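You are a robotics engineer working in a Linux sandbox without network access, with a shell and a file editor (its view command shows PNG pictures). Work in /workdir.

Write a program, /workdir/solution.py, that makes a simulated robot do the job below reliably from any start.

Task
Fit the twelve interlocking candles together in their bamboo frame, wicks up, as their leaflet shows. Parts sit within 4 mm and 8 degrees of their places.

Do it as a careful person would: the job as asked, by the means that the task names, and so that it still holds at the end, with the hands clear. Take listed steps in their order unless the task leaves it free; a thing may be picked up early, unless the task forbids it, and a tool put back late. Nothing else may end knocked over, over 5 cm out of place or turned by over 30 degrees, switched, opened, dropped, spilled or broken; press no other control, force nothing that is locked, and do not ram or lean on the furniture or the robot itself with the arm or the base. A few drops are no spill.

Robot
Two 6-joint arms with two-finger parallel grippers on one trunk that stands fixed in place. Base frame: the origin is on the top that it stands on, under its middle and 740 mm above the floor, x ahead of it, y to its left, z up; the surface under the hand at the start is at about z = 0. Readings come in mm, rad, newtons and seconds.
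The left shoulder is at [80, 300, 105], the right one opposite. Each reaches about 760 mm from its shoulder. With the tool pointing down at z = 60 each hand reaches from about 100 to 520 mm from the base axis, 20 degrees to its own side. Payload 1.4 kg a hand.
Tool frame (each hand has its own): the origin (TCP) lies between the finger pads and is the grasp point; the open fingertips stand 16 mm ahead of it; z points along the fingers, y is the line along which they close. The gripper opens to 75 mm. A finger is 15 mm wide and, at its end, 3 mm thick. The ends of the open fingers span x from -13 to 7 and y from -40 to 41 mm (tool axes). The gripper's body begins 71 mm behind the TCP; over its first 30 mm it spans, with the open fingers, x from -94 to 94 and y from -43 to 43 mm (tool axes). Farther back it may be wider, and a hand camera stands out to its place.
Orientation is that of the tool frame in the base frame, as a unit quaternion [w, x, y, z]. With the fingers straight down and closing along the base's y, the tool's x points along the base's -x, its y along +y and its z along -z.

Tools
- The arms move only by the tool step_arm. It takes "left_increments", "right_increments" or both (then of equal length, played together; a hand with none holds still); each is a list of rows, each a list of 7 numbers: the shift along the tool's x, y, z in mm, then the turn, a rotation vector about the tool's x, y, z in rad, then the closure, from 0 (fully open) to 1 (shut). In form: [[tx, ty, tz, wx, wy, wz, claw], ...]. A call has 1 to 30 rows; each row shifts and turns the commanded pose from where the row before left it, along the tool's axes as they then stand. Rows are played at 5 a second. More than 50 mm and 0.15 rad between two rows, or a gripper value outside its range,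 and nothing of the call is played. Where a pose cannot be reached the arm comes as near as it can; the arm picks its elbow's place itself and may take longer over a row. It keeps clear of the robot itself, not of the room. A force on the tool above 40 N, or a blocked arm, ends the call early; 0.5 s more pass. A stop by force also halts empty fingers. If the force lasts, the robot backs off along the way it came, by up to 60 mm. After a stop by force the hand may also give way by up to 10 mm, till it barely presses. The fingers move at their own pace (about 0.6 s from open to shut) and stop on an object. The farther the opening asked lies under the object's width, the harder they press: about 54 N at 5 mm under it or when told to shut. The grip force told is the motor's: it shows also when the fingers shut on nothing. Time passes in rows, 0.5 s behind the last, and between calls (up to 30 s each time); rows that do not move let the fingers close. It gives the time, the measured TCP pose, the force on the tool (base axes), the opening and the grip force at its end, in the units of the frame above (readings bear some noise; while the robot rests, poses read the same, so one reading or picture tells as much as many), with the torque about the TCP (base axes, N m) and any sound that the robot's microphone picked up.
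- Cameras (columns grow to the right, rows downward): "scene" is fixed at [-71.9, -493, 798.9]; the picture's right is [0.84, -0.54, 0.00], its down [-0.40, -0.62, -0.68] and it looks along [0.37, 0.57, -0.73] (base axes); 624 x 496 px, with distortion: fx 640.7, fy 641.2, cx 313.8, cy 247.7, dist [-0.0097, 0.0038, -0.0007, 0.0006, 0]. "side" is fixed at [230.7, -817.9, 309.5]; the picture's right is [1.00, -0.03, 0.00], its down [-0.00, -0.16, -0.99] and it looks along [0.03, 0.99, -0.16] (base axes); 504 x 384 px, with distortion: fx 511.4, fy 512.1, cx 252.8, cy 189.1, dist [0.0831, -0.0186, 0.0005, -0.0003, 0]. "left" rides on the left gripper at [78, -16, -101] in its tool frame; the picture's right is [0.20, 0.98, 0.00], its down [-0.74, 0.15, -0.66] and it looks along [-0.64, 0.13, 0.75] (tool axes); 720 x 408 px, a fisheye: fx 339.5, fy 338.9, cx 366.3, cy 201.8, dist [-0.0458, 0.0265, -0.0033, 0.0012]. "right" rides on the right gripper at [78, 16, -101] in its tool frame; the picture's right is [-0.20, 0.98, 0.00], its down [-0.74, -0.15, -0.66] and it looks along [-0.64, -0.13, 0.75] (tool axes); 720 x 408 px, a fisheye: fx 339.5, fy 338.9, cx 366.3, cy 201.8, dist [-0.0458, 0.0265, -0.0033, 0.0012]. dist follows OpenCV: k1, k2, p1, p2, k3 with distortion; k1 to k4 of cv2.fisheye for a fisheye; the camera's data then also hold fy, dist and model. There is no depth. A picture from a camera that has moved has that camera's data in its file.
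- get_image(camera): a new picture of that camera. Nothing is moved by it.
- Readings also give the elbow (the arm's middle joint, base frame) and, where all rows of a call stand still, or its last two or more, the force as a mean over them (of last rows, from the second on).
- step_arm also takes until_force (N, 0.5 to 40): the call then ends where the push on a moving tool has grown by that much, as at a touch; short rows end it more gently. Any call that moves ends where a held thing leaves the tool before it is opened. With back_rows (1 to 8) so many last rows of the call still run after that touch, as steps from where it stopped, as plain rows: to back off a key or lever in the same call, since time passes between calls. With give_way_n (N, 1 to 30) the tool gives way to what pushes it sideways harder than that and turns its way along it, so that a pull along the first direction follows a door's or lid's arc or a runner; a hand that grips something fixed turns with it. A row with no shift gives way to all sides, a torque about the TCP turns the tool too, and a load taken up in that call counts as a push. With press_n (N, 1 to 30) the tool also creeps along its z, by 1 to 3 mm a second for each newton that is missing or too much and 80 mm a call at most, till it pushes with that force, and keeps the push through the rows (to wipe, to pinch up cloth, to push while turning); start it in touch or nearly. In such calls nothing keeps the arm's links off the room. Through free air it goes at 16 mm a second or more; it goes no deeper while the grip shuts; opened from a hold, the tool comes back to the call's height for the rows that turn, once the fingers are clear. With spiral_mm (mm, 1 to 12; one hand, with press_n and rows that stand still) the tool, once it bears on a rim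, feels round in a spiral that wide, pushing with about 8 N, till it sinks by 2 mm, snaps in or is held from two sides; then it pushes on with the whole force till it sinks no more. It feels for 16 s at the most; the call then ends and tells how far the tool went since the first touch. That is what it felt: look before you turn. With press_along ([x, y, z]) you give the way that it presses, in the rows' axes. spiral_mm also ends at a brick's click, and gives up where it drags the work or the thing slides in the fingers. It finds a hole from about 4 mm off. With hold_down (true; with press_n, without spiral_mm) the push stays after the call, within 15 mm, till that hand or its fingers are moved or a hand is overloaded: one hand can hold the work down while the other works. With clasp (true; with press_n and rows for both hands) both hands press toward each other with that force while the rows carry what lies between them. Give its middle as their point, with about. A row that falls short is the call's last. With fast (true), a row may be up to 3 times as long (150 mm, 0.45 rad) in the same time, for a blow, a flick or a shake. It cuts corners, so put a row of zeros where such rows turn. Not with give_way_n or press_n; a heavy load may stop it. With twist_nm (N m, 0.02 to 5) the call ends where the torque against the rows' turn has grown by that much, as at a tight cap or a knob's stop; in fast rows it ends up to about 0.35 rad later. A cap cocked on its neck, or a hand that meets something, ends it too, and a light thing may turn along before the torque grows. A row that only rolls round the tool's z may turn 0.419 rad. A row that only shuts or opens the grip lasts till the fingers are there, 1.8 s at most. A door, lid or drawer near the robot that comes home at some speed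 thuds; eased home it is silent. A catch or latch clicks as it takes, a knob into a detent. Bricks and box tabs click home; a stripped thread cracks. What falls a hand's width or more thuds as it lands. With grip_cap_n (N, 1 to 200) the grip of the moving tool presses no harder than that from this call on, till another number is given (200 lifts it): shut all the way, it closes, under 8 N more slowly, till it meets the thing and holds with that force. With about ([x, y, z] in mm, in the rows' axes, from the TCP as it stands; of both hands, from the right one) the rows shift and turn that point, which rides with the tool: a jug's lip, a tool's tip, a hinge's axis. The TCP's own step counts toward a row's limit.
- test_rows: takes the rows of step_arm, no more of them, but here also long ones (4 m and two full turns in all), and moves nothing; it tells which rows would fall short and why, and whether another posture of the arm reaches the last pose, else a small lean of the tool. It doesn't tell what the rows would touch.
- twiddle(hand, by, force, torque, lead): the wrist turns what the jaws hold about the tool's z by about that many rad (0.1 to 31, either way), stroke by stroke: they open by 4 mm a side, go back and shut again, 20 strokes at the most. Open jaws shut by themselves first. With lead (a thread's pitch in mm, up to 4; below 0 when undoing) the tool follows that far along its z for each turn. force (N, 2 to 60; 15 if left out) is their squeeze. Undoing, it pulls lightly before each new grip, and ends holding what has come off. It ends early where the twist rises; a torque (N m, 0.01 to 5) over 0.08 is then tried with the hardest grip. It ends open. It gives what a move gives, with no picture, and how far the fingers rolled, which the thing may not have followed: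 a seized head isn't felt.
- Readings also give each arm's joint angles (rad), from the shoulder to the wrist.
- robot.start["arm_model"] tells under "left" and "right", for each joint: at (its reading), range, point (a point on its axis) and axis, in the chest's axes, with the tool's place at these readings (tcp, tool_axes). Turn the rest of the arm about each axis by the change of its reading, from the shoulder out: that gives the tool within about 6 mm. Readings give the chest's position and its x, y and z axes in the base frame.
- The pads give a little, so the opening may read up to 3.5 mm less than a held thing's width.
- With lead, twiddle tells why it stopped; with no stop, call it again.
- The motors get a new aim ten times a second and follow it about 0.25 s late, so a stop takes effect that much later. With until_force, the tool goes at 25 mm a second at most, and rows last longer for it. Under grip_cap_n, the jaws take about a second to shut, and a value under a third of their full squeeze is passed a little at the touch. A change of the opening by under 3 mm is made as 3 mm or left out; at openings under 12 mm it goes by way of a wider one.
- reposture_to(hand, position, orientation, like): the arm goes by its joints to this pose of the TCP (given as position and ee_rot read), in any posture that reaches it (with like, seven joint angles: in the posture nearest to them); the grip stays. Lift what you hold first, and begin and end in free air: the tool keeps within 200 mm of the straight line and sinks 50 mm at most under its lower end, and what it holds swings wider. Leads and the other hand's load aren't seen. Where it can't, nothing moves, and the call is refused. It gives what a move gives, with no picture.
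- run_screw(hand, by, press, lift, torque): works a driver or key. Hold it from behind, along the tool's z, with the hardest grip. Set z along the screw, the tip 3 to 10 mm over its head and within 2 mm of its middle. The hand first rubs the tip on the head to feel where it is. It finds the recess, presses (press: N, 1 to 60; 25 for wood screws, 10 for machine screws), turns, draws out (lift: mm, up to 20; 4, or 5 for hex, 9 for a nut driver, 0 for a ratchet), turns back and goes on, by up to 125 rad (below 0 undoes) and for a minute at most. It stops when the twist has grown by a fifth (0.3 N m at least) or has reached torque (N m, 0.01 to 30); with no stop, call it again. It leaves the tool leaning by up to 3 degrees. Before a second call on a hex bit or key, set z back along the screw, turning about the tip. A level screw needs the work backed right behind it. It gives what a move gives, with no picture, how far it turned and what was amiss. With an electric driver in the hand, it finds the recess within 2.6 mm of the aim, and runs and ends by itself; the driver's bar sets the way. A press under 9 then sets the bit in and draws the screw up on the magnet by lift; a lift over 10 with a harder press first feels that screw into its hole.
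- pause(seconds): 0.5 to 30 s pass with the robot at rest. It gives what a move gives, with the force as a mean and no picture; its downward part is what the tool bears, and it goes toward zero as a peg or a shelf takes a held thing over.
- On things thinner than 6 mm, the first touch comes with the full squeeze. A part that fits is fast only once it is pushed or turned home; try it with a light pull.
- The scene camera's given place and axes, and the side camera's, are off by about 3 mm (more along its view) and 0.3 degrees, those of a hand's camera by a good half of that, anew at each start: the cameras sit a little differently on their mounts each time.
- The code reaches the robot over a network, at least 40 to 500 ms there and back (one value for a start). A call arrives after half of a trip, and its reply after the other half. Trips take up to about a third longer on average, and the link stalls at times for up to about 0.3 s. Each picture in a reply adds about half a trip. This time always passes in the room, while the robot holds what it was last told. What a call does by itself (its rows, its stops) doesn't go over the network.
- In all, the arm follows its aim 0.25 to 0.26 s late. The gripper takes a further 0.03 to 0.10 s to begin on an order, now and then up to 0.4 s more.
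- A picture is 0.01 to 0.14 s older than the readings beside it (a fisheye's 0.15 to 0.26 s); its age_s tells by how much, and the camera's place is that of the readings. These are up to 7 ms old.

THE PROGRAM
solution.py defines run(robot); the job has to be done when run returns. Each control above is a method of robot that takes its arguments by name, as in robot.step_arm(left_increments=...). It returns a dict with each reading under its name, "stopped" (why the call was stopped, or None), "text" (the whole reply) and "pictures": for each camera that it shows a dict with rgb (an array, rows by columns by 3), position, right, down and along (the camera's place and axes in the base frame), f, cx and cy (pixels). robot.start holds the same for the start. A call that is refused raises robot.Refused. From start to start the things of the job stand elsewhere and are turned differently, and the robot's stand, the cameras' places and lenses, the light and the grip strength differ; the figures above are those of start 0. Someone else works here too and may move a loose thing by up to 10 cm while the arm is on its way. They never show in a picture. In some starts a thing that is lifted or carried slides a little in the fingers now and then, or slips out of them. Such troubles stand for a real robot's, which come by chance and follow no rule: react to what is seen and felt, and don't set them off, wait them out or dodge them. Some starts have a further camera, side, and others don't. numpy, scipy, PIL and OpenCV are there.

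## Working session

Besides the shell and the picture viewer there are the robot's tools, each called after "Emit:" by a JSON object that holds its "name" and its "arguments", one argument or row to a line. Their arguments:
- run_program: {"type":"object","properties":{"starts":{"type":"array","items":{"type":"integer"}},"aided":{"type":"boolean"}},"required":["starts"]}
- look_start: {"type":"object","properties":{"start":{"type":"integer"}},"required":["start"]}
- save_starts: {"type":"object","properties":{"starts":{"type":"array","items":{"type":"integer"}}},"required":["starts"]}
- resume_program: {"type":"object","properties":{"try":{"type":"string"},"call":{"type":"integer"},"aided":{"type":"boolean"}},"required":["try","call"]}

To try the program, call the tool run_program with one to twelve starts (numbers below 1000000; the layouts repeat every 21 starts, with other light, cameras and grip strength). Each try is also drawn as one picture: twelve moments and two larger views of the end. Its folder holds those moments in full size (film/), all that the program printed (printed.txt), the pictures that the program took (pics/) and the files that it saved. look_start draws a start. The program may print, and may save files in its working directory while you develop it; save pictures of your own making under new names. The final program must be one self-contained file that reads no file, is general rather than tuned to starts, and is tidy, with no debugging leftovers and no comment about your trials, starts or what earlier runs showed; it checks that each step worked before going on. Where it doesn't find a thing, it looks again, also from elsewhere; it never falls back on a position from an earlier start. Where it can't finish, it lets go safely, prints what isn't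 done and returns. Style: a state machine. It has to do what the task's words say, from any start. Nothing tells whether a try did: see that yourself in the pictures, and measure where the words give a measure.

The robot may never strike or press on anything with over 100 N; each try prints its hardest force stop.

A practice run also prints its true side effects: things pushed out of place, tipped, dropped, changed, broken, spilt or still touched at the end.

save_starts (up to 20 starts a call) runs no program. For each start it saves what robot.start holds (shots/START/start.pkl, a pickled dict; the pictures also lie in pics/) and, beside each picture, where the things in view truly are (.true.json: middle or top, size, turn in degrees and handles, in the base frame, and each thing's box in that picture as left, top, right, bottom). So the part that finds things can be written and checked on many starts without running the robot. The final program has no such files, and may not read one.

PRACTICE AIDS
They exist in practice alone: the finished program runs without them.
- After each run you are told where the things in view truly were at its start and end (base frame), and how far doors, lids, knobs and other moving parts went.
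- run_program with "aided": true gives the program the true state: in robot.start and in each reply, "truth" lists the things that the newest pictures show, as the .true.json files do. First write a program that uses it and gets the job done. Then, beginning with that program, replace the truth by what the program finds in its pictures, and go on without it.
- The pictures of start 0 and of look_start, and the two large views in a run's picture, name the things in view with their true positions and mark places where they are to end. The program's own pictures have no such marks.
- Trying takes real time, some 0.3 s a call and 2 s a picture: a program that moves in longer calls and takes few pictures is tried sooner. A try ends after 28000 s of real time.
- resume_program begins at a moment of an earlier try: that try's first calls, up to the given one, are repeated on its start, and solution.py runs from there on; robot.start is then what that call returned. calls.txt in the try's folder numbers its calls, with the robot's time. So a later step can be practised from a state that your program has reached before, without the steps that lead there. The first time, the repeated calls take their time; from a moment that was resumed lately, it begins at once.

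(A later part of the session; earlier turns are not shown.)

```bash
cd /workdir && ls && wc -l src/* && cat src/a_head.py src/b_parts.py
```

```text
__pycache__
ba.py
cam0.py
dev.py
e1.py
e2.py
exp_base.py
kin0.py
mk.sh
pics
rec.py
runs
shots
solution.py
src
start0
t1.py
t10.py
t11.py
t12.py
t13.py
t14.py
t15.py
t2.py
t3.py
t4.py
t5.py
t6.py
t7.py
t8.py
t9.py
tl.py
v
   96 src/a_head.py
  192 src/b_parts.py
  226 src/c_view.py
  237 src/d_arm.py
  123 src/e_find.py
  146 src/f_map.py
   53 src/g_room.py
  181 src/h_plan.py
 1254 total
"""Fits twelve interlocking candles into their bamboo frame, in the leaflet's order.

Lengths are in mm and angles in rad. A pose is a 4 x 4 matrix. The joints' readings are only
good to some degrees, so every fine move is steered by fitting the known outlines of the
frame and the candles to the pictures of the hand cameras.
"""
import collections
import functools
import itertools
import math

import cv2
import numpy as np
from scipy import ndimage
from scipy.linalg import block_diag

DEG = math.pi / 180
UP = np.array([0.0, 0.0, 1.0])


# ---------------------------------------------------------------- poses

def rotation(vector):
    return cv2.Rodrigues(np.asarray(vector, float))[0]


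def rotation_vector(matrix):
    skew = np.array([matrix[2, 1] - matrix[1, 2], matrix[0, 2] - matrix[2, 0], matrix[1, 0] - matrix[0, 1]]) / 2
    sine, cosine = np.linalg.norm(skew), (np.trace(matrix) - 1) / 2
    if cosine < -0.99:
        return cv2.Rodrigues(np.ascontiguousarray(matrix))[0].ravel()
    return skew * (math.atan2(sine, cosine) / sine if sine > 1e-9 else 1.0)


def pose(position=(0, 0, 0), axes=None):
    result = np.eye(4)
    result[:3, 3] = position
    if axes is not None:
        u, _, vt = np.linalg.svd(axes)
        result[:3, :3] = u @ vt
    return result


def turn(axis, angle):
    result = np.eye(4)
    result[:3, :3] = rotation(np.eye(3)["xyz".index(axis)] * angle)
    return result


def flat_pose(x, y, yaw, z=0.0):
    return pose((x, y, z)) @ turn("z", yaw)


def inverse(p):
    result = np.eye(4)
    result[:3, :3] = p[:3, :3].T
    result[:3, 3] = -p[:3, :3].T @ p[:3, 3]
    return result


def apply(p, points):
    return np.asarray(points, float) @ p[:3, :3].T + p[:3, 3]


def nudged(p, step):
    """The pose shifted by step[:3] and turned about its own origin by step[3:], both in base axes."""
    result = p.copy()
    result[:3, :3] = rotation(step[3:]) @ p[:3, :3]
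    result[:3, 3] += step[:3]
    return result


def difference(to, start):
    """The step that nudges start onto to."""
    return np.r_[to[:3, 3] - start[:3, 3], rotation_vector(to[:3, :3] @ start[:3, :3].T)]


def raised(p, height):
    return pose((0, 0, height)) @ p


def yaw_of(p):
    return math.atan2(p[1, 0] - p[0, 1], p[0, 0] + p[1, 1])


def tilt_of(p):
    return math.acos(np.clip(p[2, 2], -1, 1))


def wrap(angle):
    return (angle + math.pi) % (2 * math.pi) - math.pi


def unit(vectors):
    return vectors / (np.linalg.norm(vectors, axis=-1, keepdims=True) + 1e-12)


# ---------------------------------------------------------------- the parts

PITCH, HALF, HEIGHT = 36.0, 17.43, 33.6
KNOB_AT, KNOB_RADIUS, KNOB_NECK = 23.57, 4.32, 3.0
SOCKET_AT, SOCKET_RADIUS, SOCKET_MOUTH = 12.42, 5.42, 4.1
FRAME_OUTER, FRAME_INNER, FRAME_HEIGHT, FRAME_FLOOR = (84.2, 66.3), (72.62, 54.56), 25.5, 10.0

# The leaflet's picture from above, row by row, which is also the order of its steps. The sides are
# right, up, left, down: a knob (+1), a socket (-1) or flat (0), and its place along x or y.
CANDLES = {
    "yellow": ((+1, -1.8), (0, 0.0), (0, 0.0), (+1, 0.0)),
    "white": ((+1, -1.8), (0, 0.0), (-1, -1.8), (-1, -1.8)),
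    "grey": ((-1, 1.8), (0, 0.0), (-1, -1.8), (+1, 1.8)),
    "purple": ((0, 0.0), (0, 0.0), (+1, 1.8), (+1, 1.8)),
    "teal": ((-1, 0.0), (-1, 0.0), (0, 0.0), (-1, 1.8)),
    "pink": ((-1, 1.8), (+1, -1.8), (+1, 0.0), (+1, 1.8)),
    "green": ((+1, -1.8), (-1, 1.8), (+1, 1.8), (+1, -1.8)),
    "orange": ((0, 0.0), (-1, 1.8), (-1, -1.8), (-1, 0.0)),
    "blue": ((+1, -1.8), (+1, 1.8), (0, 0.0), (0, 0.0)),
    "brown": ((-1, 1.8), (-1, 1.8), (-1, -1.8), (0, 0.0)),
    "red": ((+1, 0.0), (-1, -1.8), (+1, 1.8), (0, 0.0)),
    "black": ((0, 0.0), (+1, 0.0), (-1, 0.0), (0, 0.0)),
}
ORDER = list(CANDLES)


def slot(name):
    """A candle's place in the frame's own axes."""
    row, column = divmod(ORDER.index(name), 4)
    return pose(((column - 1.5) * PITCH, (1 - row) * PITCH, FRAME_FLOOR))


def line_points(a, b, spacing):
    """Points along a straight edge, kept off its ends, and the edge's direction at each."""
    a, b = np.array(a, float), np.array(b, float)
    length = np.linalg.norm(b - a)
    margin = min(0.9, length / 2) / length
    share = np.linspace(margin, 1 - margin, max(1, int(length / spacing)))
    return a + share[:, None] * (b - a), np.tile((b - a) / length, (len(share), 1))


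class Shape:
    """A solid in its own axes: points on its edges, and a test of what lies inside it."""

    def __init__(self, edges):
        self.points, self.tangents = (np.vstack(part) for part in zip(*edges))
        self.top = self.points[self.points[:, 2] > self.points[:, 2].max() - 0.01]

    def edge_points(self, eye):
        return self.points, self.tangents

    def hides(self, eye, points):
        """Which points lie behind this solid, seen from the eye (all in its own axes)."""
        rays = eye - points
        length = np.linalg.norm(rays, axis=1)
        rays = rays / length[:, None]
        with np.errstate(divide="ignore", invalid="ignore"):
            first, second = (self.box[0] - points) / rays, (self.box[1] - points) / rays
        enter = np.maximum(np.nanmax(np.minimum(first, second), axis=1), 0.0)
        leave = np.minimum(np.nanmin(np.maximum(first, second), axis=1), length)
        near = np.flatnonzero(leave > enter)
        hidden = np.zeros(len(points), bool)
        if len(near):
            along = enter[near, None] + (leave - enter)[near, None] * np.linspace(0, 1, self.probes)
            hidden[near] = (self.distance(points[near, None] + along[..., None] * rays[near, None]) < -0.15).any(axis=1)
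        return hidden


class CandleShape(Shape):
    probes, radius = 24, 34.0

    def __init__(self, sides):
        self.sides, self.knobs = sides, []
        flat, outline = [], []
        for index, (kind, offset) in enumerate(sides):
            axes = rotation(UP * index * math.pi / 2)[:2, :2]
            along = offset if index in (0, 3) else -offset
            corners = [(HALF, -HALF), (HALF, HALF)]
            if kind:
                at, radius, neck = (KNOB_AT, KNOB_RADIUS, KNOB_NECK) if kind > 0 else (SOCKET_AT, SOCKET_RADIUS, SOCKET_MOUTH)
                span = math.pi - math.asin(neck / radius)
                angle = np.linspace(-span, span, 19)
                arc = np.c_[at + kind * radius * np.cos(angle), along + radius * np.sin(angle)]
                flat.append((arc[1:-1] @ axes.T, np.c_[-kind * np.sin(angle), np.cos(angle)][1:-1] @ axes.T))
                corners[1:1] = [(HALF, along - neck), (HALF, along + neck)]
                outline.append(np.vstack([corners[:2], arc, corners[2:3]]) @ axes.T)
                if kind > 0:
                    self.knobs.append(axes @ (at, along))
            else:
                outline.append(np.array(corners[:1]) @ axes.T)
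            flat += [line_points(axes @ a, axes @ b, 1.5) for a, b in zip(corners[::2], corners[1::2])]
        self.outline = np.vstack(outline)
        self.rim, self.rim_tangents = (np.vstack(part) for part in zip(*flat))
        edges = [(np.c_[self.rim, np.full(len(self.rim), z)], np.c_[self.rim_tangents, np.zeros(len(self.rim))])
                 for z in (HEIGHT, 0.0)]
        edges += [line_points((x, y, 0), (x, y, HEIGHT), 2.5) for x in (-HALF, HALF) for y in (-HALF, HALF)]
        super().__init__(edges)
        self.box = np.array([np.r_[self.outline.min(axis=0), 0.0], np.r_[self.outline.max(axis=0), HEIGHT]])
        self.swatches = np.array([(x, y, HEIGHT) for x in (-14, -9, -4, 4, 9, 14) for y in (-14, -9, -4, 4, 9, 14)])
        inside = np.zeros((801, 801), np.uint8)
        cv2.fillPoly(inside, [np.round((self.outline + 40) * 160).astype(np.int32)], 1, shift=4)
        self.field = (ndimage.distance_transform_edt(1 - inside) - ndimage.distance_transform_edt(inside)) / 10 + 0.05

    def edge_points(self, eye):
        """The fixed edges, and the lines along which the eye's rays graze the knobs."""
        edges = [(self.points, self.tangents)]
        for centre in self.knobs:
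            way = eye[:2] - centre
            if np.linalg.norm(way) > 2 * KNOB_RADIUS:
                for sign in (-1, 1):
                    angle = math.atan2(way[1], way[0]) + sign * math.acos(KNOB_RADIUS / np.linalg.norm(way))
                    out = np.array([math.cos(angle), math.sin(angle)])
                    if out @ unit(centre) > -0.55:
                        x, y = centre + KNOB_RADIUS * out
                        edges.append(line_points((x, y, 0), (x, y, HEIGHT), 2.5))
        return tuple(np.vstack(part) for part in zip(*edges))

    def distance(self, points):
        """Roughly how far the points lie outside the candle; below zero inside."""
        flat = np.clip(points[..., :2], -40, 40)
        cell = np.round((flat + 40) * 10).astype(int)
        beside = self.field[cell[..., 1], cell[..., 0]] + np.linalg.norm(points[..., :2] - flat, axis=-1)
        return np.maximum(beside, np.abs(points[..., 2] - HEIGHT / 2) - HEIGHT / 2)


class FrameShape(Shape):
    probes, radius = 40, 109.0

    def __init__(self):
        edges = []
        for (x, y), low in ((FRAME_OUTER, 0.0), (FRAME_INNER, FRAME_FLOOR)):
            corners = [(x, -y), (x, y), (-x, y), (-x, -y)]
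            for a, b in zip(corners, corners[1:] + corners[:1]):
                edges += [line_points((*a, z), (*b, z), 3.0) for z in (FRAME_HEIGHT, low)]
                edges.append(line_points((*a, low), (*a, FRAME_HEIGHT), 3.0))
        super().__init__(edges)
        self.box = np.array([(-FRAME_OUTER[0], -FRAME_OUTER[1], 0.0), (*FRAME_OUTER, FRAME_HEIGHT)])
        self.swatches = np.array([(x, y, FRAME_HEIGHT) for x in np.linspace(-78, 78, 12) for y in (-60, 60)])

    def distance(self, points):
        flat, z = np.abs(points[..., :2]), points[..., 2]
        outside = np.maximum((flat - FRAME_OUTER).max(axis=-1), np.abs(z - FRAME_HEIGHT / 2) - FRAME_HEIGHT / 2)
        return np.maximum(outside, np.minimum((FRAME_INNER - flat).min(axis=-1), z - FRAME_FLOOR))


# A finger's cross-sections in the tool's axes: z, the x of its back edge, and its thickness.
FINGER_FRONT, FINGER_TIP = 6.7, 15.6
FINGER = ((FINGER_TIP, -5.0, 2.7), (-11.5, -28.0, 7.5), (-32.0, -48.0, 16.0), (-52.7, -94.0, 24.7), (-70.0, -94.0, 24.7))


class FingersShape(Shape):
    """Both fingers at one opening, as far as their outline shows in the hand's own camera."""
    radius = 0.0

    def __init__(self, opening):
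        edges = []
        for sign in (-1, 1):
            outer = [(FINGER_FRONT, sign * (opening / 2 + thickness), z) for z, _, thickness in FINGER[:4]]
            pad = [(x, sign * opening / 2, z) for z, x, _ in FINGER[:2]]
            lines = [*zip(outer, outer[1:]), pad, (pad[0], (FINGER_FRONT, *pad[0][1:]))]
            edges += [line_points(a, b, 1.5) for a, b in lines]
        super().__init__(edges)
        self.box = np.zeros((2, 3))


class Body:
    """A part, and where it is believed to be in the base frame (None while it is not found).

    told_from is the distance from which it was last told from the other parts and from its other turns."""

    def __init__(self, name, shape, where=None):
        self.name, self.shape, self.pose = name, shape, where
        self.told_from = math.inf

    def at(self, where):
        return Body(self.name, self.shape, where)

    def middle(self):
        return apply(self.pose, (0, 0, self.shape.box[1, 2] / 2))

    def distance(self, points):
        return self.shape.distance(apply(inverse(self.pose), points))

    def hides(self, eye, points):
        """Which points lie behind this body, seen from the eye."""
        way, rays = self.middle() - eye, unit(points - eye)
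        if not len(points) or np.linalg.norm(way - (rays @ way)[:, None] * rays, axis=1).min() > self.shape.radius:
            return np.zeros(len(points), bool)
        into = inverse(self.pose)
        return self.shape.hides(apply(into, eye), apply(into, points))
```

```bash
cd /workdir && cat src/c_view.py
```

```text
# ---------------------------------------------------------------- pictures and edge fits

TINT_AXES = np.array([[1 / 3, 1, -0.5], [1 / 3, -1, -0.5], [1 / 3, 0, 1]], np.float32)
CELL = 4.0
TABLE_XS, TABLE_YS = np.arange(-60.0, 760, CELL), np.arange(-520.0, 600, CELL)


def level_grid(xs, ys, z):
    return np.stack(np.broadcast_arrays(np.asarray(xs, float)[:, None], np.asarray(ys, float), z), -1)


def sample(image, pixels):
    """The image's values at these pixels (an array of any shape by 2)."""
    flat = pixels.reshape(-1, 2).astype(np.float32)
    count = len(flat)
    flat = np.vstack([flat, np.zeros((-count % 512 or 512, 2), np.float32)]).reshape(-1, 512, 2)
    values = cv2.remap(image, flat, None, cv2.INTER_LINEAR, borderMode=cv2.BORDER_REPLICATE)
    return values.reshape(-1, *image.shape[2:])[:count].reshape(pixels.shape[:-1] + image.shape[2:])


class View:
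    """One picture with its camera."""

    def __init__(self, picture):
        self.image = picture["rgb"].astype(np.float32)
        self.pose = pose(picture["position"], np.array([picture["right"], picture["down"], picture["along"]], float).T)
        self.focal = np.array([picture["f"], picture.get("fy", picture["f"])], float)
        self.centre = np.array([picture["cx"], picture["cy"]], float)
        self.fisheye = picture.get("model") == "fisheye"
        self.dist = np.array(picture.get("dist", [0.0] * 5), float)
        self.plan_key = self.plan = None
        self.usable = np.zeros(self.image.shape[:2], np.uint8)
        self.usable[3:-3, 3:-3] = 1
        if self.fisheye:
            rows, columns = np.indices(self.usable.shape)
            self.usable[np.hypot(columns - self.centre[0], rows - self.centre[1]) > 1.02 * self.focal[0]] = 0

    @property
    def eye(self):
        return self.pose[:3, 3]

    def pixels_of(self, local):
        """Pixels of points given in the camera's own axes."""
        x, y, z = local[..., 0], local[..., 1], local[..., 2]
        k = self.dist
        if self.fisheye:
            radius = np.hypot(x, y) + 1e-9
            angle = np.minimum(np.arctan2(radius, z), 1.5)
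            a2 = angle * angle
            gain = angle * (1 + a2 * (k[0] + a2 * (k[1] + a2 * (k[2] + a2 * k[3])))) / radius
            return np.stack([x * gain, y * gain], -1) * self.focal + self.centre
        z = np.maximum(z, 0.5 * np.hypot(x, y) + 1e-9)
        x, y = x / z, y / z
        r2 = x * x + y * y
        gain = 1 + r2 * (k[0] + r2 * (k[1] + r2 * k[4]))
        return np.stack([x * gain + 2 * k[2] * x * y + k[3] * (r2 + 2 * x * x),
                         y * gain + 2 * k[3] * x * y + k[2] * (r2 + 2 * y * y)], -1) * self.focal + self.centre

    def project(self, points):
        return self.pixels_of((points - self.eye) @ self.pose[:3, :3])

    def rays(self, pixels):
        matrix = np.array([[self.focal[0], 0, self.centre[0]], [0, self.focal[1], self.centre[1]], [0, 0, 1]])
        undistort = cv2.fisheye.undistortPoints if self.fisheye else cv2.undistortPoints
        flat = undistort(np.asarray(pixels, float).reshape(-1, 1, 2), matrix, self.dist).reshape(-1, 2)
        return unit(np.c_[flat, np.ones(len(flat))] @ self.pose[:3, :3].T)

    def on_level(self, pixels, z):
        """Where the pixels' rays meet the level plane at this height."""
        rays = self.rays(pixels)
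        return self.eye + rays * ((z - self.eye[2]) / np.minimum(rays[:, 2:], -1e-3))

    def mask_gripper(self, opening):
        """Leaves out what the hand's own gripper covers. The camera's pose has to be in the tool's axes."""
        pieces = [[(x, y, z) for x in np.linspace(-94, FINGER_FRONT, 5) for y in np.linspace(-1, 1, 9) * (opening / 2 + 25)
                   for z in (-66, -90)]]
        for sign in (-1, 1):
            rings = [[(x, sign * (opening / 2 + y), z) for x in (back, FINGER_FRONT) for y in (0, thickness)]
                     for z, back, thickness in FINGER]
            pieces += [a + b for a, b in zip(rings, rings[1:])]
        covered = np.zeros_like(self.usable)
        for piece in pieces:
            cv2.fillConvexPoly(covered, cv2.convexHull(self.project(np.array(piece)).astype(np.int32)), 1)
        self.usable[cv2.dilate(covered, np.ones((9, 9), np.uint8)) > 0] = 0

    def shows(self, pixels):
        """Which pixels lie in the picture, clear of the camera's own gripper."""
        column = np.clip(np.round(pixels[..., 0]), 0, self.usable.shape[1] - 1).astype(int)
        row = np.clip(np.round(pixels[..., 1]), 0, self.usable.shape[0] - 1).astype(int)
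        return self.usable[row, column] > 0

    def tint(self):
        """Each pixel's colour against the table's: brightness, red over green, blue over both (all as logarithms)."""
        tint = np.log(cv2.GaussianBlur(self.image, (0, 0), 1.2) + 10) @ TINT_AXES
        pixels = self.project(level_grid(np.arange(80, 500, 6), np.arange(-120, 420, 6), 0.0))
        seen = sample(tint, pixels)[self.shows(pixels)]
        table = np.array([5.0, -0.07, -0.14], np.float32)
        for width in (0.1, 0.07, 0.05, 0.04, 0.04):
            weight = np.exp(-0.5 * (((seen - table) / (0.45, width, 1.5 * width)) ** 2).sum(axis=1))
            table = (weight @ seen + table) / (weight.sum() + 1)
        return tint - table.astype(np.float32)

    def from_above(self, level):
        """The tints over the table's cells at this height, and which of the cells show well."""
        key = (level, self.pose.tobytes())
        if self.plan_key != key:
            pixels = self.project(level_grid(TABLE_XS, TABLE_YS, level))
            near = np.hypot(TABLE_XS[:, None] - self.eye[0], TABLE_YS - self.eye[1]) < 60 + 1.5 * self.eye[2]
            self.plan_key, self.plan = key, (sample(self.tint, pixels), self.shows(pixels) & near)
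        return self.plan

    def response(self):
        """For each of eight directions, how well each pixel passes for an edge across it: about -0.3 to 0.7."""
        soft = cv2.GaussianBlur(self.image, (0, 0), 1.3)
        across, down = cv2.Sobel(soft, -1, 1, 0) / 8, cv2.Sobel(soft, -1, 0, 1) / 8
        xx, xy, yy = (np.einsum("rck,rck->rc", a, b) for a, b in ((across, across), (across, down), (down, down)))
        maps = []
        for angle in np.arange(8) * math.pi / 8:
            c, s = math.cos(angle), math.sin(angle)
            power = np.maximum(c * c * xx + 2 * c * s * xy + s * s * yy, 0)
            size = np.sqrt(power)
            maps.append((size / (size + 5) * (power / (xx + yy + 1e-6)) ** 2 - 0.25) * self.usable)
        return np.array(maps, np.float32)


def visible_edges(view, body, others):
    """The body's edge points (own axes) that the view shows, with their tangents."""
    points, tangents = body.shape.edge_points(apply(inverse(body.pose), view.eye))
    world = apply(body.pose, points)
    ahead = unit(world - view.eye)
    keep = view.shows(view.project(world)) & (np.linalg.norm(np.cross(ahead, tangents @ body.pose[:3, :3].T), axis=1) > 0.25)
    for other in [body] + [b for b in others if b is not body]:
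        keep[keep] = ~other.hides(view.eye, world[keep])
    return points[keep], tangents[keep]


def image_edges(view, body, points, tangents):
    """Pixels of edge points, the edge's normal there, and how far a shift of the point moves it along that normal."""
    world = apply(body.pose, points)
    pixels = view.project(world)
    slopes = (view.project(world[:, None] + 0.05 * np.eye(3)) - pixels[:, None]) / 0.05
    along = unit(np.einsum("nk,nkd->nd", tangents @ body.pose[:3, :3].T, slopes))
    normals = np.c_[along[:, 1], -along[:, 0]]
    return world, pixels, normals, np.einsum("nkd,nd->nk", slopes, normals)


def find_edges(view, pixels, normals, reach):
    """Looks along each normal for the likeliest colour step. Gives its offset in pixels and its strength, 0 to 1."""
    steps = np.arange(-reach - 3, reach + 3.01, 0.5)
    sideways = np.c_[-normals[:, 1], normals[:, 0]]
    line = pixels[:, None] + steps[:, None] * normals[:, None]
    profile = sum(sample(view.image, line + shift * sideways[:, None]) for shift in (-1.0, 0.0, 1.0)) / 3
    slope = np.linalg.norm(ndimage.gaussian_filter1d(profile, 1.3, axis=1, order=1), axis=2) * 2
    before, middle, after = slope[:, :-2], slope[:, 1:-1], slope[:, 2:]
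    offsets = steps[1:-1] + 0.25 * (before - after) / np.minimum(before - 2 * middle + after, -1e-6)
    strength = middle ** 2 / (middle ** 2 + 6.0 ** 2)
    peak = (middle >= before) & (middle > after) & (np.abs(offsets) <= reach)
    merit = np.where(peak, strength * middle ** 0.25 * np.exp(-0.5 * np.minimum((offsets / (0.6 * reach)) ** 2, 50)), 0.0)
    best = merit.argmax(axis=1)[:, None]
    pick = lambda values: np.take_along_axis(values, best, axis=1)[:, 0]
    found = pick(merit) > 0
    return np.where(found, pick(offsets), 0.0), np.where(found, pick(strength), 0.0)


def spread(shift, tilt, yaw=None, rise=None):
    """The covariance of a pose that may be off by so much: along x, y, z and about x, y, z."""
    return np.diag([shift, shift, shift if rise is None else rise, tilt, tilt, tilt if yaw is None else yaw]) ** 2


def standing(shift, yaw):
    return spread(shift, 0.0, yaw, 0.0)


FIXED = np.zeros((6, 6))
FINE, MIDDLING, WIDE = (3, 2, 2, 1.5, 1.5), (5, 4, 3, 2, 1.5), (12, 12, 8, 8, 6, 4, 3, 2, 1.5, 1.5)


class Fit:
    """Moves bodies and the camera until the bodies' edges lie on the picture's.

    The priors are the poses expected of the bodies and, last, of the camera, and the covariance is theirs.
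    Afterwards support[name] is the share of a body's visible edge points that lie on an edge and count[name]
    their number; pull and stiffness tell what the picture adds to the priors.
    """

    def __init__(self, view, bodies, covariance, priors=None, others=(), reaches=FINE):
        self.view, self.bodies = view, bodies
        movers = bodies + [view]
        priors = priors or [mover.pose for mover in movers]
        identity = np.eye(len(covariance))
        for index, reach in enumerate(reaches):
            if index in (0, len(reaches) - 2):
                edges = [visible_edges(view, body, bodies + list(others)) for body in bodies]
            jacobian, offsets, strength, owner = self.measure(edges, reach)
            to_priors = np.concatenate([difference(prior, mover.pose) for prior, mover in zip(priors, movers)])
            misfit = offsets
            for cut in (1.5 * reach, reach, 0.6 * reach):
                weighted = jacobian.T * (strength * np.maximum(1 - (misfit / cut) ** 2, 0) ** 2 / (0.4 * reach) ** 2)
                normal = weighted @ jacobian
                step = np.linalg.solve(identity + covariance @ normal, to_priors + covariance @ (weighted @ offsets))
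                misfit = offsets - jacobian @ step
            for mover, part in zip(movers, step.reshape(-1, 6)):
                mover.pose = nudged(mover.pose, part)
        self.pull = weighted @ misfit
        self.stiffness = np.linalg.solve(identity + normal @ covariance, normal)
        on_edge = (np.abs(misfit) < 0.7) * np.minimum(2 * strength, 1)
        self.count = {body.name: int((owner == i).sum()) for i, body in enumerate(bodies)}
        self.support = {body.name: float(on_edge[owner == i].sum()) / max(self.count[body.name], 1)
                        for i, body in enumerate(bodies)}

    def measure(self, edges, reach):
        view, parts = self.view, []
        for index, (body, (points, tangents)) in enumerate(zip(self.bodies, edges)):
            world, pixels, normals, slopes = image_edges(view, body, points, tangents)
            jacobian = np.zeros((len(points), 6 * len(self.bodies) + 6))
            jacobian[:, 6 * index:6 * index + 6] = np.c_[slopes, np.cross(world - body.pose[:3, 3], slopes)]
            jacobian[:, -6:] = -np.c_[slopes, np.cross(world - view.eye, slopes)]
            parts.append((jacobian, pixels, normals, np.full(len(points), index)))
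        jacobian, pixels, normals, owner = (np.concatenate(part) for part in zip(*parts))
        if not len(owner):
            return jacobian, np.zeros(0), np.zeros(0), owner
        return (jacobian, *find_edges(view, pixels, normals, reach), owner)
```

```bash
cd /workdir && cat src/d_arm.py
```

```text
# ---------------------------------------------------------------- the arms

JOINTS = [0, 1, 3, 4, 5, 6]
UPRIGHT = np.array([0.0, 0.4, 1.3, math.pi - 1.7, math.pi / 2, 0.0])
TOOL_DOWN = turn("y", math.pi)
FULL_OPENING = 75.0


def hinge(point, axis, angle):
    result = np.eye(4)
    i, j = (axis + 1) % 3, (axis + 2) % 3
    result[i, i] = result[j, j] = math.cos(angle)
    result[j, i] = math.sin(angle)
    result[i, j] = -result[j, i]
    result[:3, 3] = point - result[:3, :3] @ point
    return result


def ball_chain(a, b, count, radius):
    return np.c_[np.linspace(a, b, count), np.full(count, radius)]


def moved_balls(p, balls):
    return np.c_[apply(p, balls[:, :3]), balls[:, 3]]


@functools.lru_cache(maxsize=None)
def hand_balls(side, opening):
    """Balls (x, y, z, radius) that cover the hand, in the tool's axes."""
    camera = -17 if side == "left" else 17
    chains = [ball_chain((-44, 0, -190), (-44, 0, -110), 4, 36), ball_chain((0, camera / 3, -118), (60, camera, -115), 4, 10),
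              [(86, camera, -111, 20)], *(ball_chain((-78, y, -86), (-10, y, -86), 3, 20) for y in (-30, 0, 30))]
    for z, back, thickness in (*FINGER, (2.0, -16.5, 5.1)):
        for y in (opening / 2, opening / 2 + thickness):
            chains += [ball_chain((back, sign * y, z), (FINGER_FRONT, sign * y, z), 2 + int(-back / 25), 0) for sign in (-1, 1)]
    return np.vstack(chains)


class Linkage:
    """An arm's ideal geometry, told from the posture UPRIGHT, in which the tool points straight down."""
    AXES = (2, 1, 1, 1, 0, 2)

    def __init__(self, start, side):
        model = start["arm_model"][side]
        moved = pose(start["chest position"], np.array(start["chest axes"], float).T)
        self.limits = np.array(model["range"], float)[JOINTS]
        points, self.signs = [], np.zeros(6)
        for i, joint in enumerate(JOINTS):
            point, axis = np.array(model["point"][joint], float), unit(np.array(model["axis"][joint], float))
            points.append(apply(moved, point))
            self.signs[i] = np.sign((moved[:3, :3] @ axis)[self.AXES[i]])
            moved = moved @ pose(point, rotation(axis * (UPRIGHT[i] - model["at"][joint]))) @ pose(-point)
        self.points = np.array(points)
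        self.points[:, 1] = self.points[0, 1]
        self.points[4:] = (self.points[5, 0], self.points[0, 1], self.points[4, 2])
        self.tool = pose(apply(moved, model["tcp"])) @ TOOL_DOWN
        self.base = self.points[0]
        shoulder, elbow, pitch, wrist = self.points[1:5]
        self.balls = [(1, ball_chain(shoulder, elbow, 7, 42)), (2, ball_chain(elbow + (10, 0, 60), pitch, 7, 40)),
                      (3, ball_chain(wrist + (45, 0, 0), wrist + (78, 0, 0), 2, 42))]

    def links(self, angles):
        """How each link has moved from where it is in the posture UPRIGHT."""
        result, moved = [], np.eye(4)
        for point, axis, angle in zip(self.points, self.AXES, self.signs * (angles - UPRIGHT)):
            moved = moved @ hinge(point, axis, angle)
            result.append(moved)
        return result

    def forward(self, angles):
        return self.links(angles)[-1] @ self.tool

    def solve(self, tool):
        """The joint angles for a pose of the tool, whatever the joints' limits; None if it is too far."""
        moved = tool @ inverse(self.tool)
        shoulder, elbow, pitch, wrist = self.points[1:5]
        way = apply(moved, wrist) - self.base
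        swing = math.atan2(way[1], way[0])
        moved = hinge(self.base, 2, -swing) @ moved
        lean, side = math.atan2(moved[0, 2], moved[2, 2]), -math.asin(np.clip(moved[1, 2], -1, 1))
        roll = math.atan2(moved[1, 0], moved[1, 1])
        plane = lambda vector: complex(vector[2], vector[0])
        upper, fore = plane(elbow - shoulder), plane(pitch - elbow)
        span = plane(apply(moved, wrist) - shoulder) - plane(wrist - pitch) * np.exp(1j * lean)
        cosine = (abs(span) ** 2 - abs(upper) ** 2 - abs(fore) ** 2) / (2 * abs(upper) * abs(fore))
        if abs(cosine) > 1:
            return None
        bend = math.acos(cosine) - np.angle(fore / upper)
        lift = np.angle(span / (upper + fore * np.exp(1j * bend)))
        return UPRIGHT + self.signs * np.array([swing, lift, bend, lean - lift - bend, side, roll])

    def twists(self, angles, point):
        """How a pose at this point is nudged by a turn of each joint (6 by 6)."""
        columns = []
        for moved, origin, axis, sign in zip(self.links(angles), self.points, self.AXES, self.signs):
            direction = moved[:3, axis] * sign
            columns.append(np.r_[np.cross(direction, point - apply(moved, origin)), direction])
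        return np.array(columns).T


class Stopped(Exception):
    """A move ended early."""


class Arm:
    """One arm, driven by its true joint angles as far as they are known.

    errors holds what the readings miss: six joint offsets, and the shift and the tilt of the arm's foot.
    play is what the last picture showed beyond that. lens is the camera's pose in the tool's axes.
    """
    ERROR_SPREAD = np.r_[np.array([1.2, 1.5, 1.5, 3.0, 3.0, 2.0]) * DEG, 10.0, 10.0, 3.0, 1.0 * DEG, 1.0 * DEG]
    PLAY_SPREAD = np.array([0.2, 0.15, 0.15, 0.2, 0.3, 0.3]) * DEG

    def __init__(self, robot, side):
        self.robot, self.side = robot, side
        self.linkage = Linkage(robot.start, side)
        self.errors, self.play = np.zeros(len(self.ERROR_SPREAD)), np.zeros(6)
        self.read(robot.start)
        self.command, self.closure = self.measured.copy(), 1 - self.width / FULL_OPENING
        self.lens = None

    def read(self, reply):
        w, *vector = unit(np.array(reply[self.side + "_ee_rot"], float))
        size = np.linalg.norm(vector)
        self.reading = pose(reply[self.side + "_position"], rotation(np.array(vector) / size * 2 * math.atan2(size, w)))
        self.measured = self.linkage.solve(self.reading)
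        self.width = float(reply[self.side + "_width"])
        self.force = np.array(reply[self.side + "_ft_force"], float)

    def foot(self):
        """Takes the ideal arm to where it truly stands."""
        base = self.linkage.base
        return pose(base + self.errors[6:9], rotation(np.r_[self.errors[9:11], 0.0])) @ pose(-base)

    def foot_place(self):
        return self.linkage.base[:2] + self.errors[6:8]

    def angles(self):
        return self.measured + self.errors[:6] + self.play

    def tool(self, angles=None):
        return self.foot() @ self.linkage.forward(self.angles() if angles is None else angles)

    def error_slopes(self, angles):
        """How the camera's pose is nudged by each of the errors."""
        eye = (self.tool(angles) @ self.lens)[:3, 3]
        tilts = [np.r_[np.cross(axis, eye - self.linkage.base), axis] for axis in np.eye(3)[:2]]
        return np.c_[self.linkage.twists(angles, apply(inverse(self.foot()), eye)), np.eye(6)[:, :3], np.array(tilts).T]

    def view_of(self, picture):
        view = View(picture)
        view.pose = self.lens
        view.mask_gripper(self.width)
        view.pose = self.tool() @ self.lens
        return view

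    def balls(self, angles, opening):
        """Balls that cover the arm and its hand."""
        links = self.linkage.links(angles)
        parts = [moved_balls(links[link], balls) for link, balls in self.linkage.balls]
        parts.append(moved_balls(links[-1] @ self.linkage.tool, hand_balls(self.side, round(opening))))
        return moved_balls(self.foot(), np.vstack(parts))

    def calibrate(self, picture):
        """Finds the camera's place on the hand from where the open fingers lie in its picture."""
        view = View(picture)
        view.pose = inverse(self.reading) @ view.pose
        fingers = Body("fingers", FingersShape(self.width), np.eye(4))
        fit = Fit(view, [fingers], block_diag(FIXED, spread(2.0, 0.0)), reaches=WIDE)
        self.lens = view.pose
        return fit.support["fingers"] > 0.6

    def slack(self, angles):
        """How far the joint that is nearest to its end still is from it."""
        read = angles - self.errors[:6]
        return min((read - self.linkage.limits[:, 0]).min(), (self.linkage.limits[:, 1] - read).min())

    def solve(self, tool, margin=0.03):
        """True joint angles for a pose of the tool, or None if the joints don't allow it."""
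        angles = self.linkage.solve(inverse(self.foot()) @ tool)
        return angles if angles is not None and self.slack(angles) >= margin else None

    def solve_leaning(self, tool, most=45 * DEG):
        """Like solve, but leans the tool outward as far as the wrist needs it."""
        way = tool[:3, 3] - self.linkage.base
        axis = unit(np.array([way[1], -way[0], 0.0]))
        for lean in np.arange(0, most + 1e-6, 1.5 * DEG):
            angles = self.solve(nudged(tool, np.r_[0, 0, 0, axis * lean]))
            if angles is not None:
                return angles
        return None

    def play_rows(self, commands, opening=None, **options):
        """Plays one row for each set of commanded joint angles; raises Stopped if that ends early."""
        if opening is not None:
            self.closure = float(np.clip(1 - opening / FULL_OPENING, 0, 1))
        for first in range(0, len(commands), 30):
            rows, before = [], self.linkage.forward(self.command)
            for self.command in commands[first:first + 30]:
                after = self.linkage.forward(self.command)
                step = inverse(before) @ after
                rows.append([*map(float, step[:3, 3]), *map(float, rotation_vector(step[:3, :3])), self.closure])
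                before = after
            reply = self.robot.step_arm(**{self.side + "_increments": rows}, **options)
            self.read(reply)
            trouble = reply["stopped"] or next((key for key in reply if "out of reach" in key), None)
            if trouble:
                self.command = self.measured.copy()
                raise Stopped(trouble)

    def rows_through(self, commands, pace):
        """Cuts the way through these commanded joint angles into rows of at most pace mm."""
        rows, before = [], self.command
        for after in commands:
            after = np.clip(after, self.linkage.limits[:, 0] + 0.004, self.linkage.limits[:, 1] - 0.004)
            count = 1
            while True:
                part = np.linspace(before, after, count + 1)
                poses = [self.linkage.forward(angles) for angles in part]
                steps = np.array([difference(b, a) for a, b in zip(poses, poses[1:])])
                excess = max(np.linalg.norm(steps[:, :3], axis=1).max() / pace, np.linalg.norm(steps[:, 3:], axis=1).max() / 0.14)
                if excess <= 1:
                    break
                count = max(count + 1, int(count * excess))
            rows += list(part[1:])
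            before = after
        return rows

    def move(self, way, pace=40.0, opening=None, rest=1, **options):
        """Goes through these true joint angles."""
        rows = self.rows_through([angles - self.errors[:6] - self.play for angles in way], pace)
        self.play_rows(rows + rows[-1:] * rest, opening, **options)

    def set_opening(self, opening, **options):
        self.play_rows([self.command] * 2, opening, **options)
```

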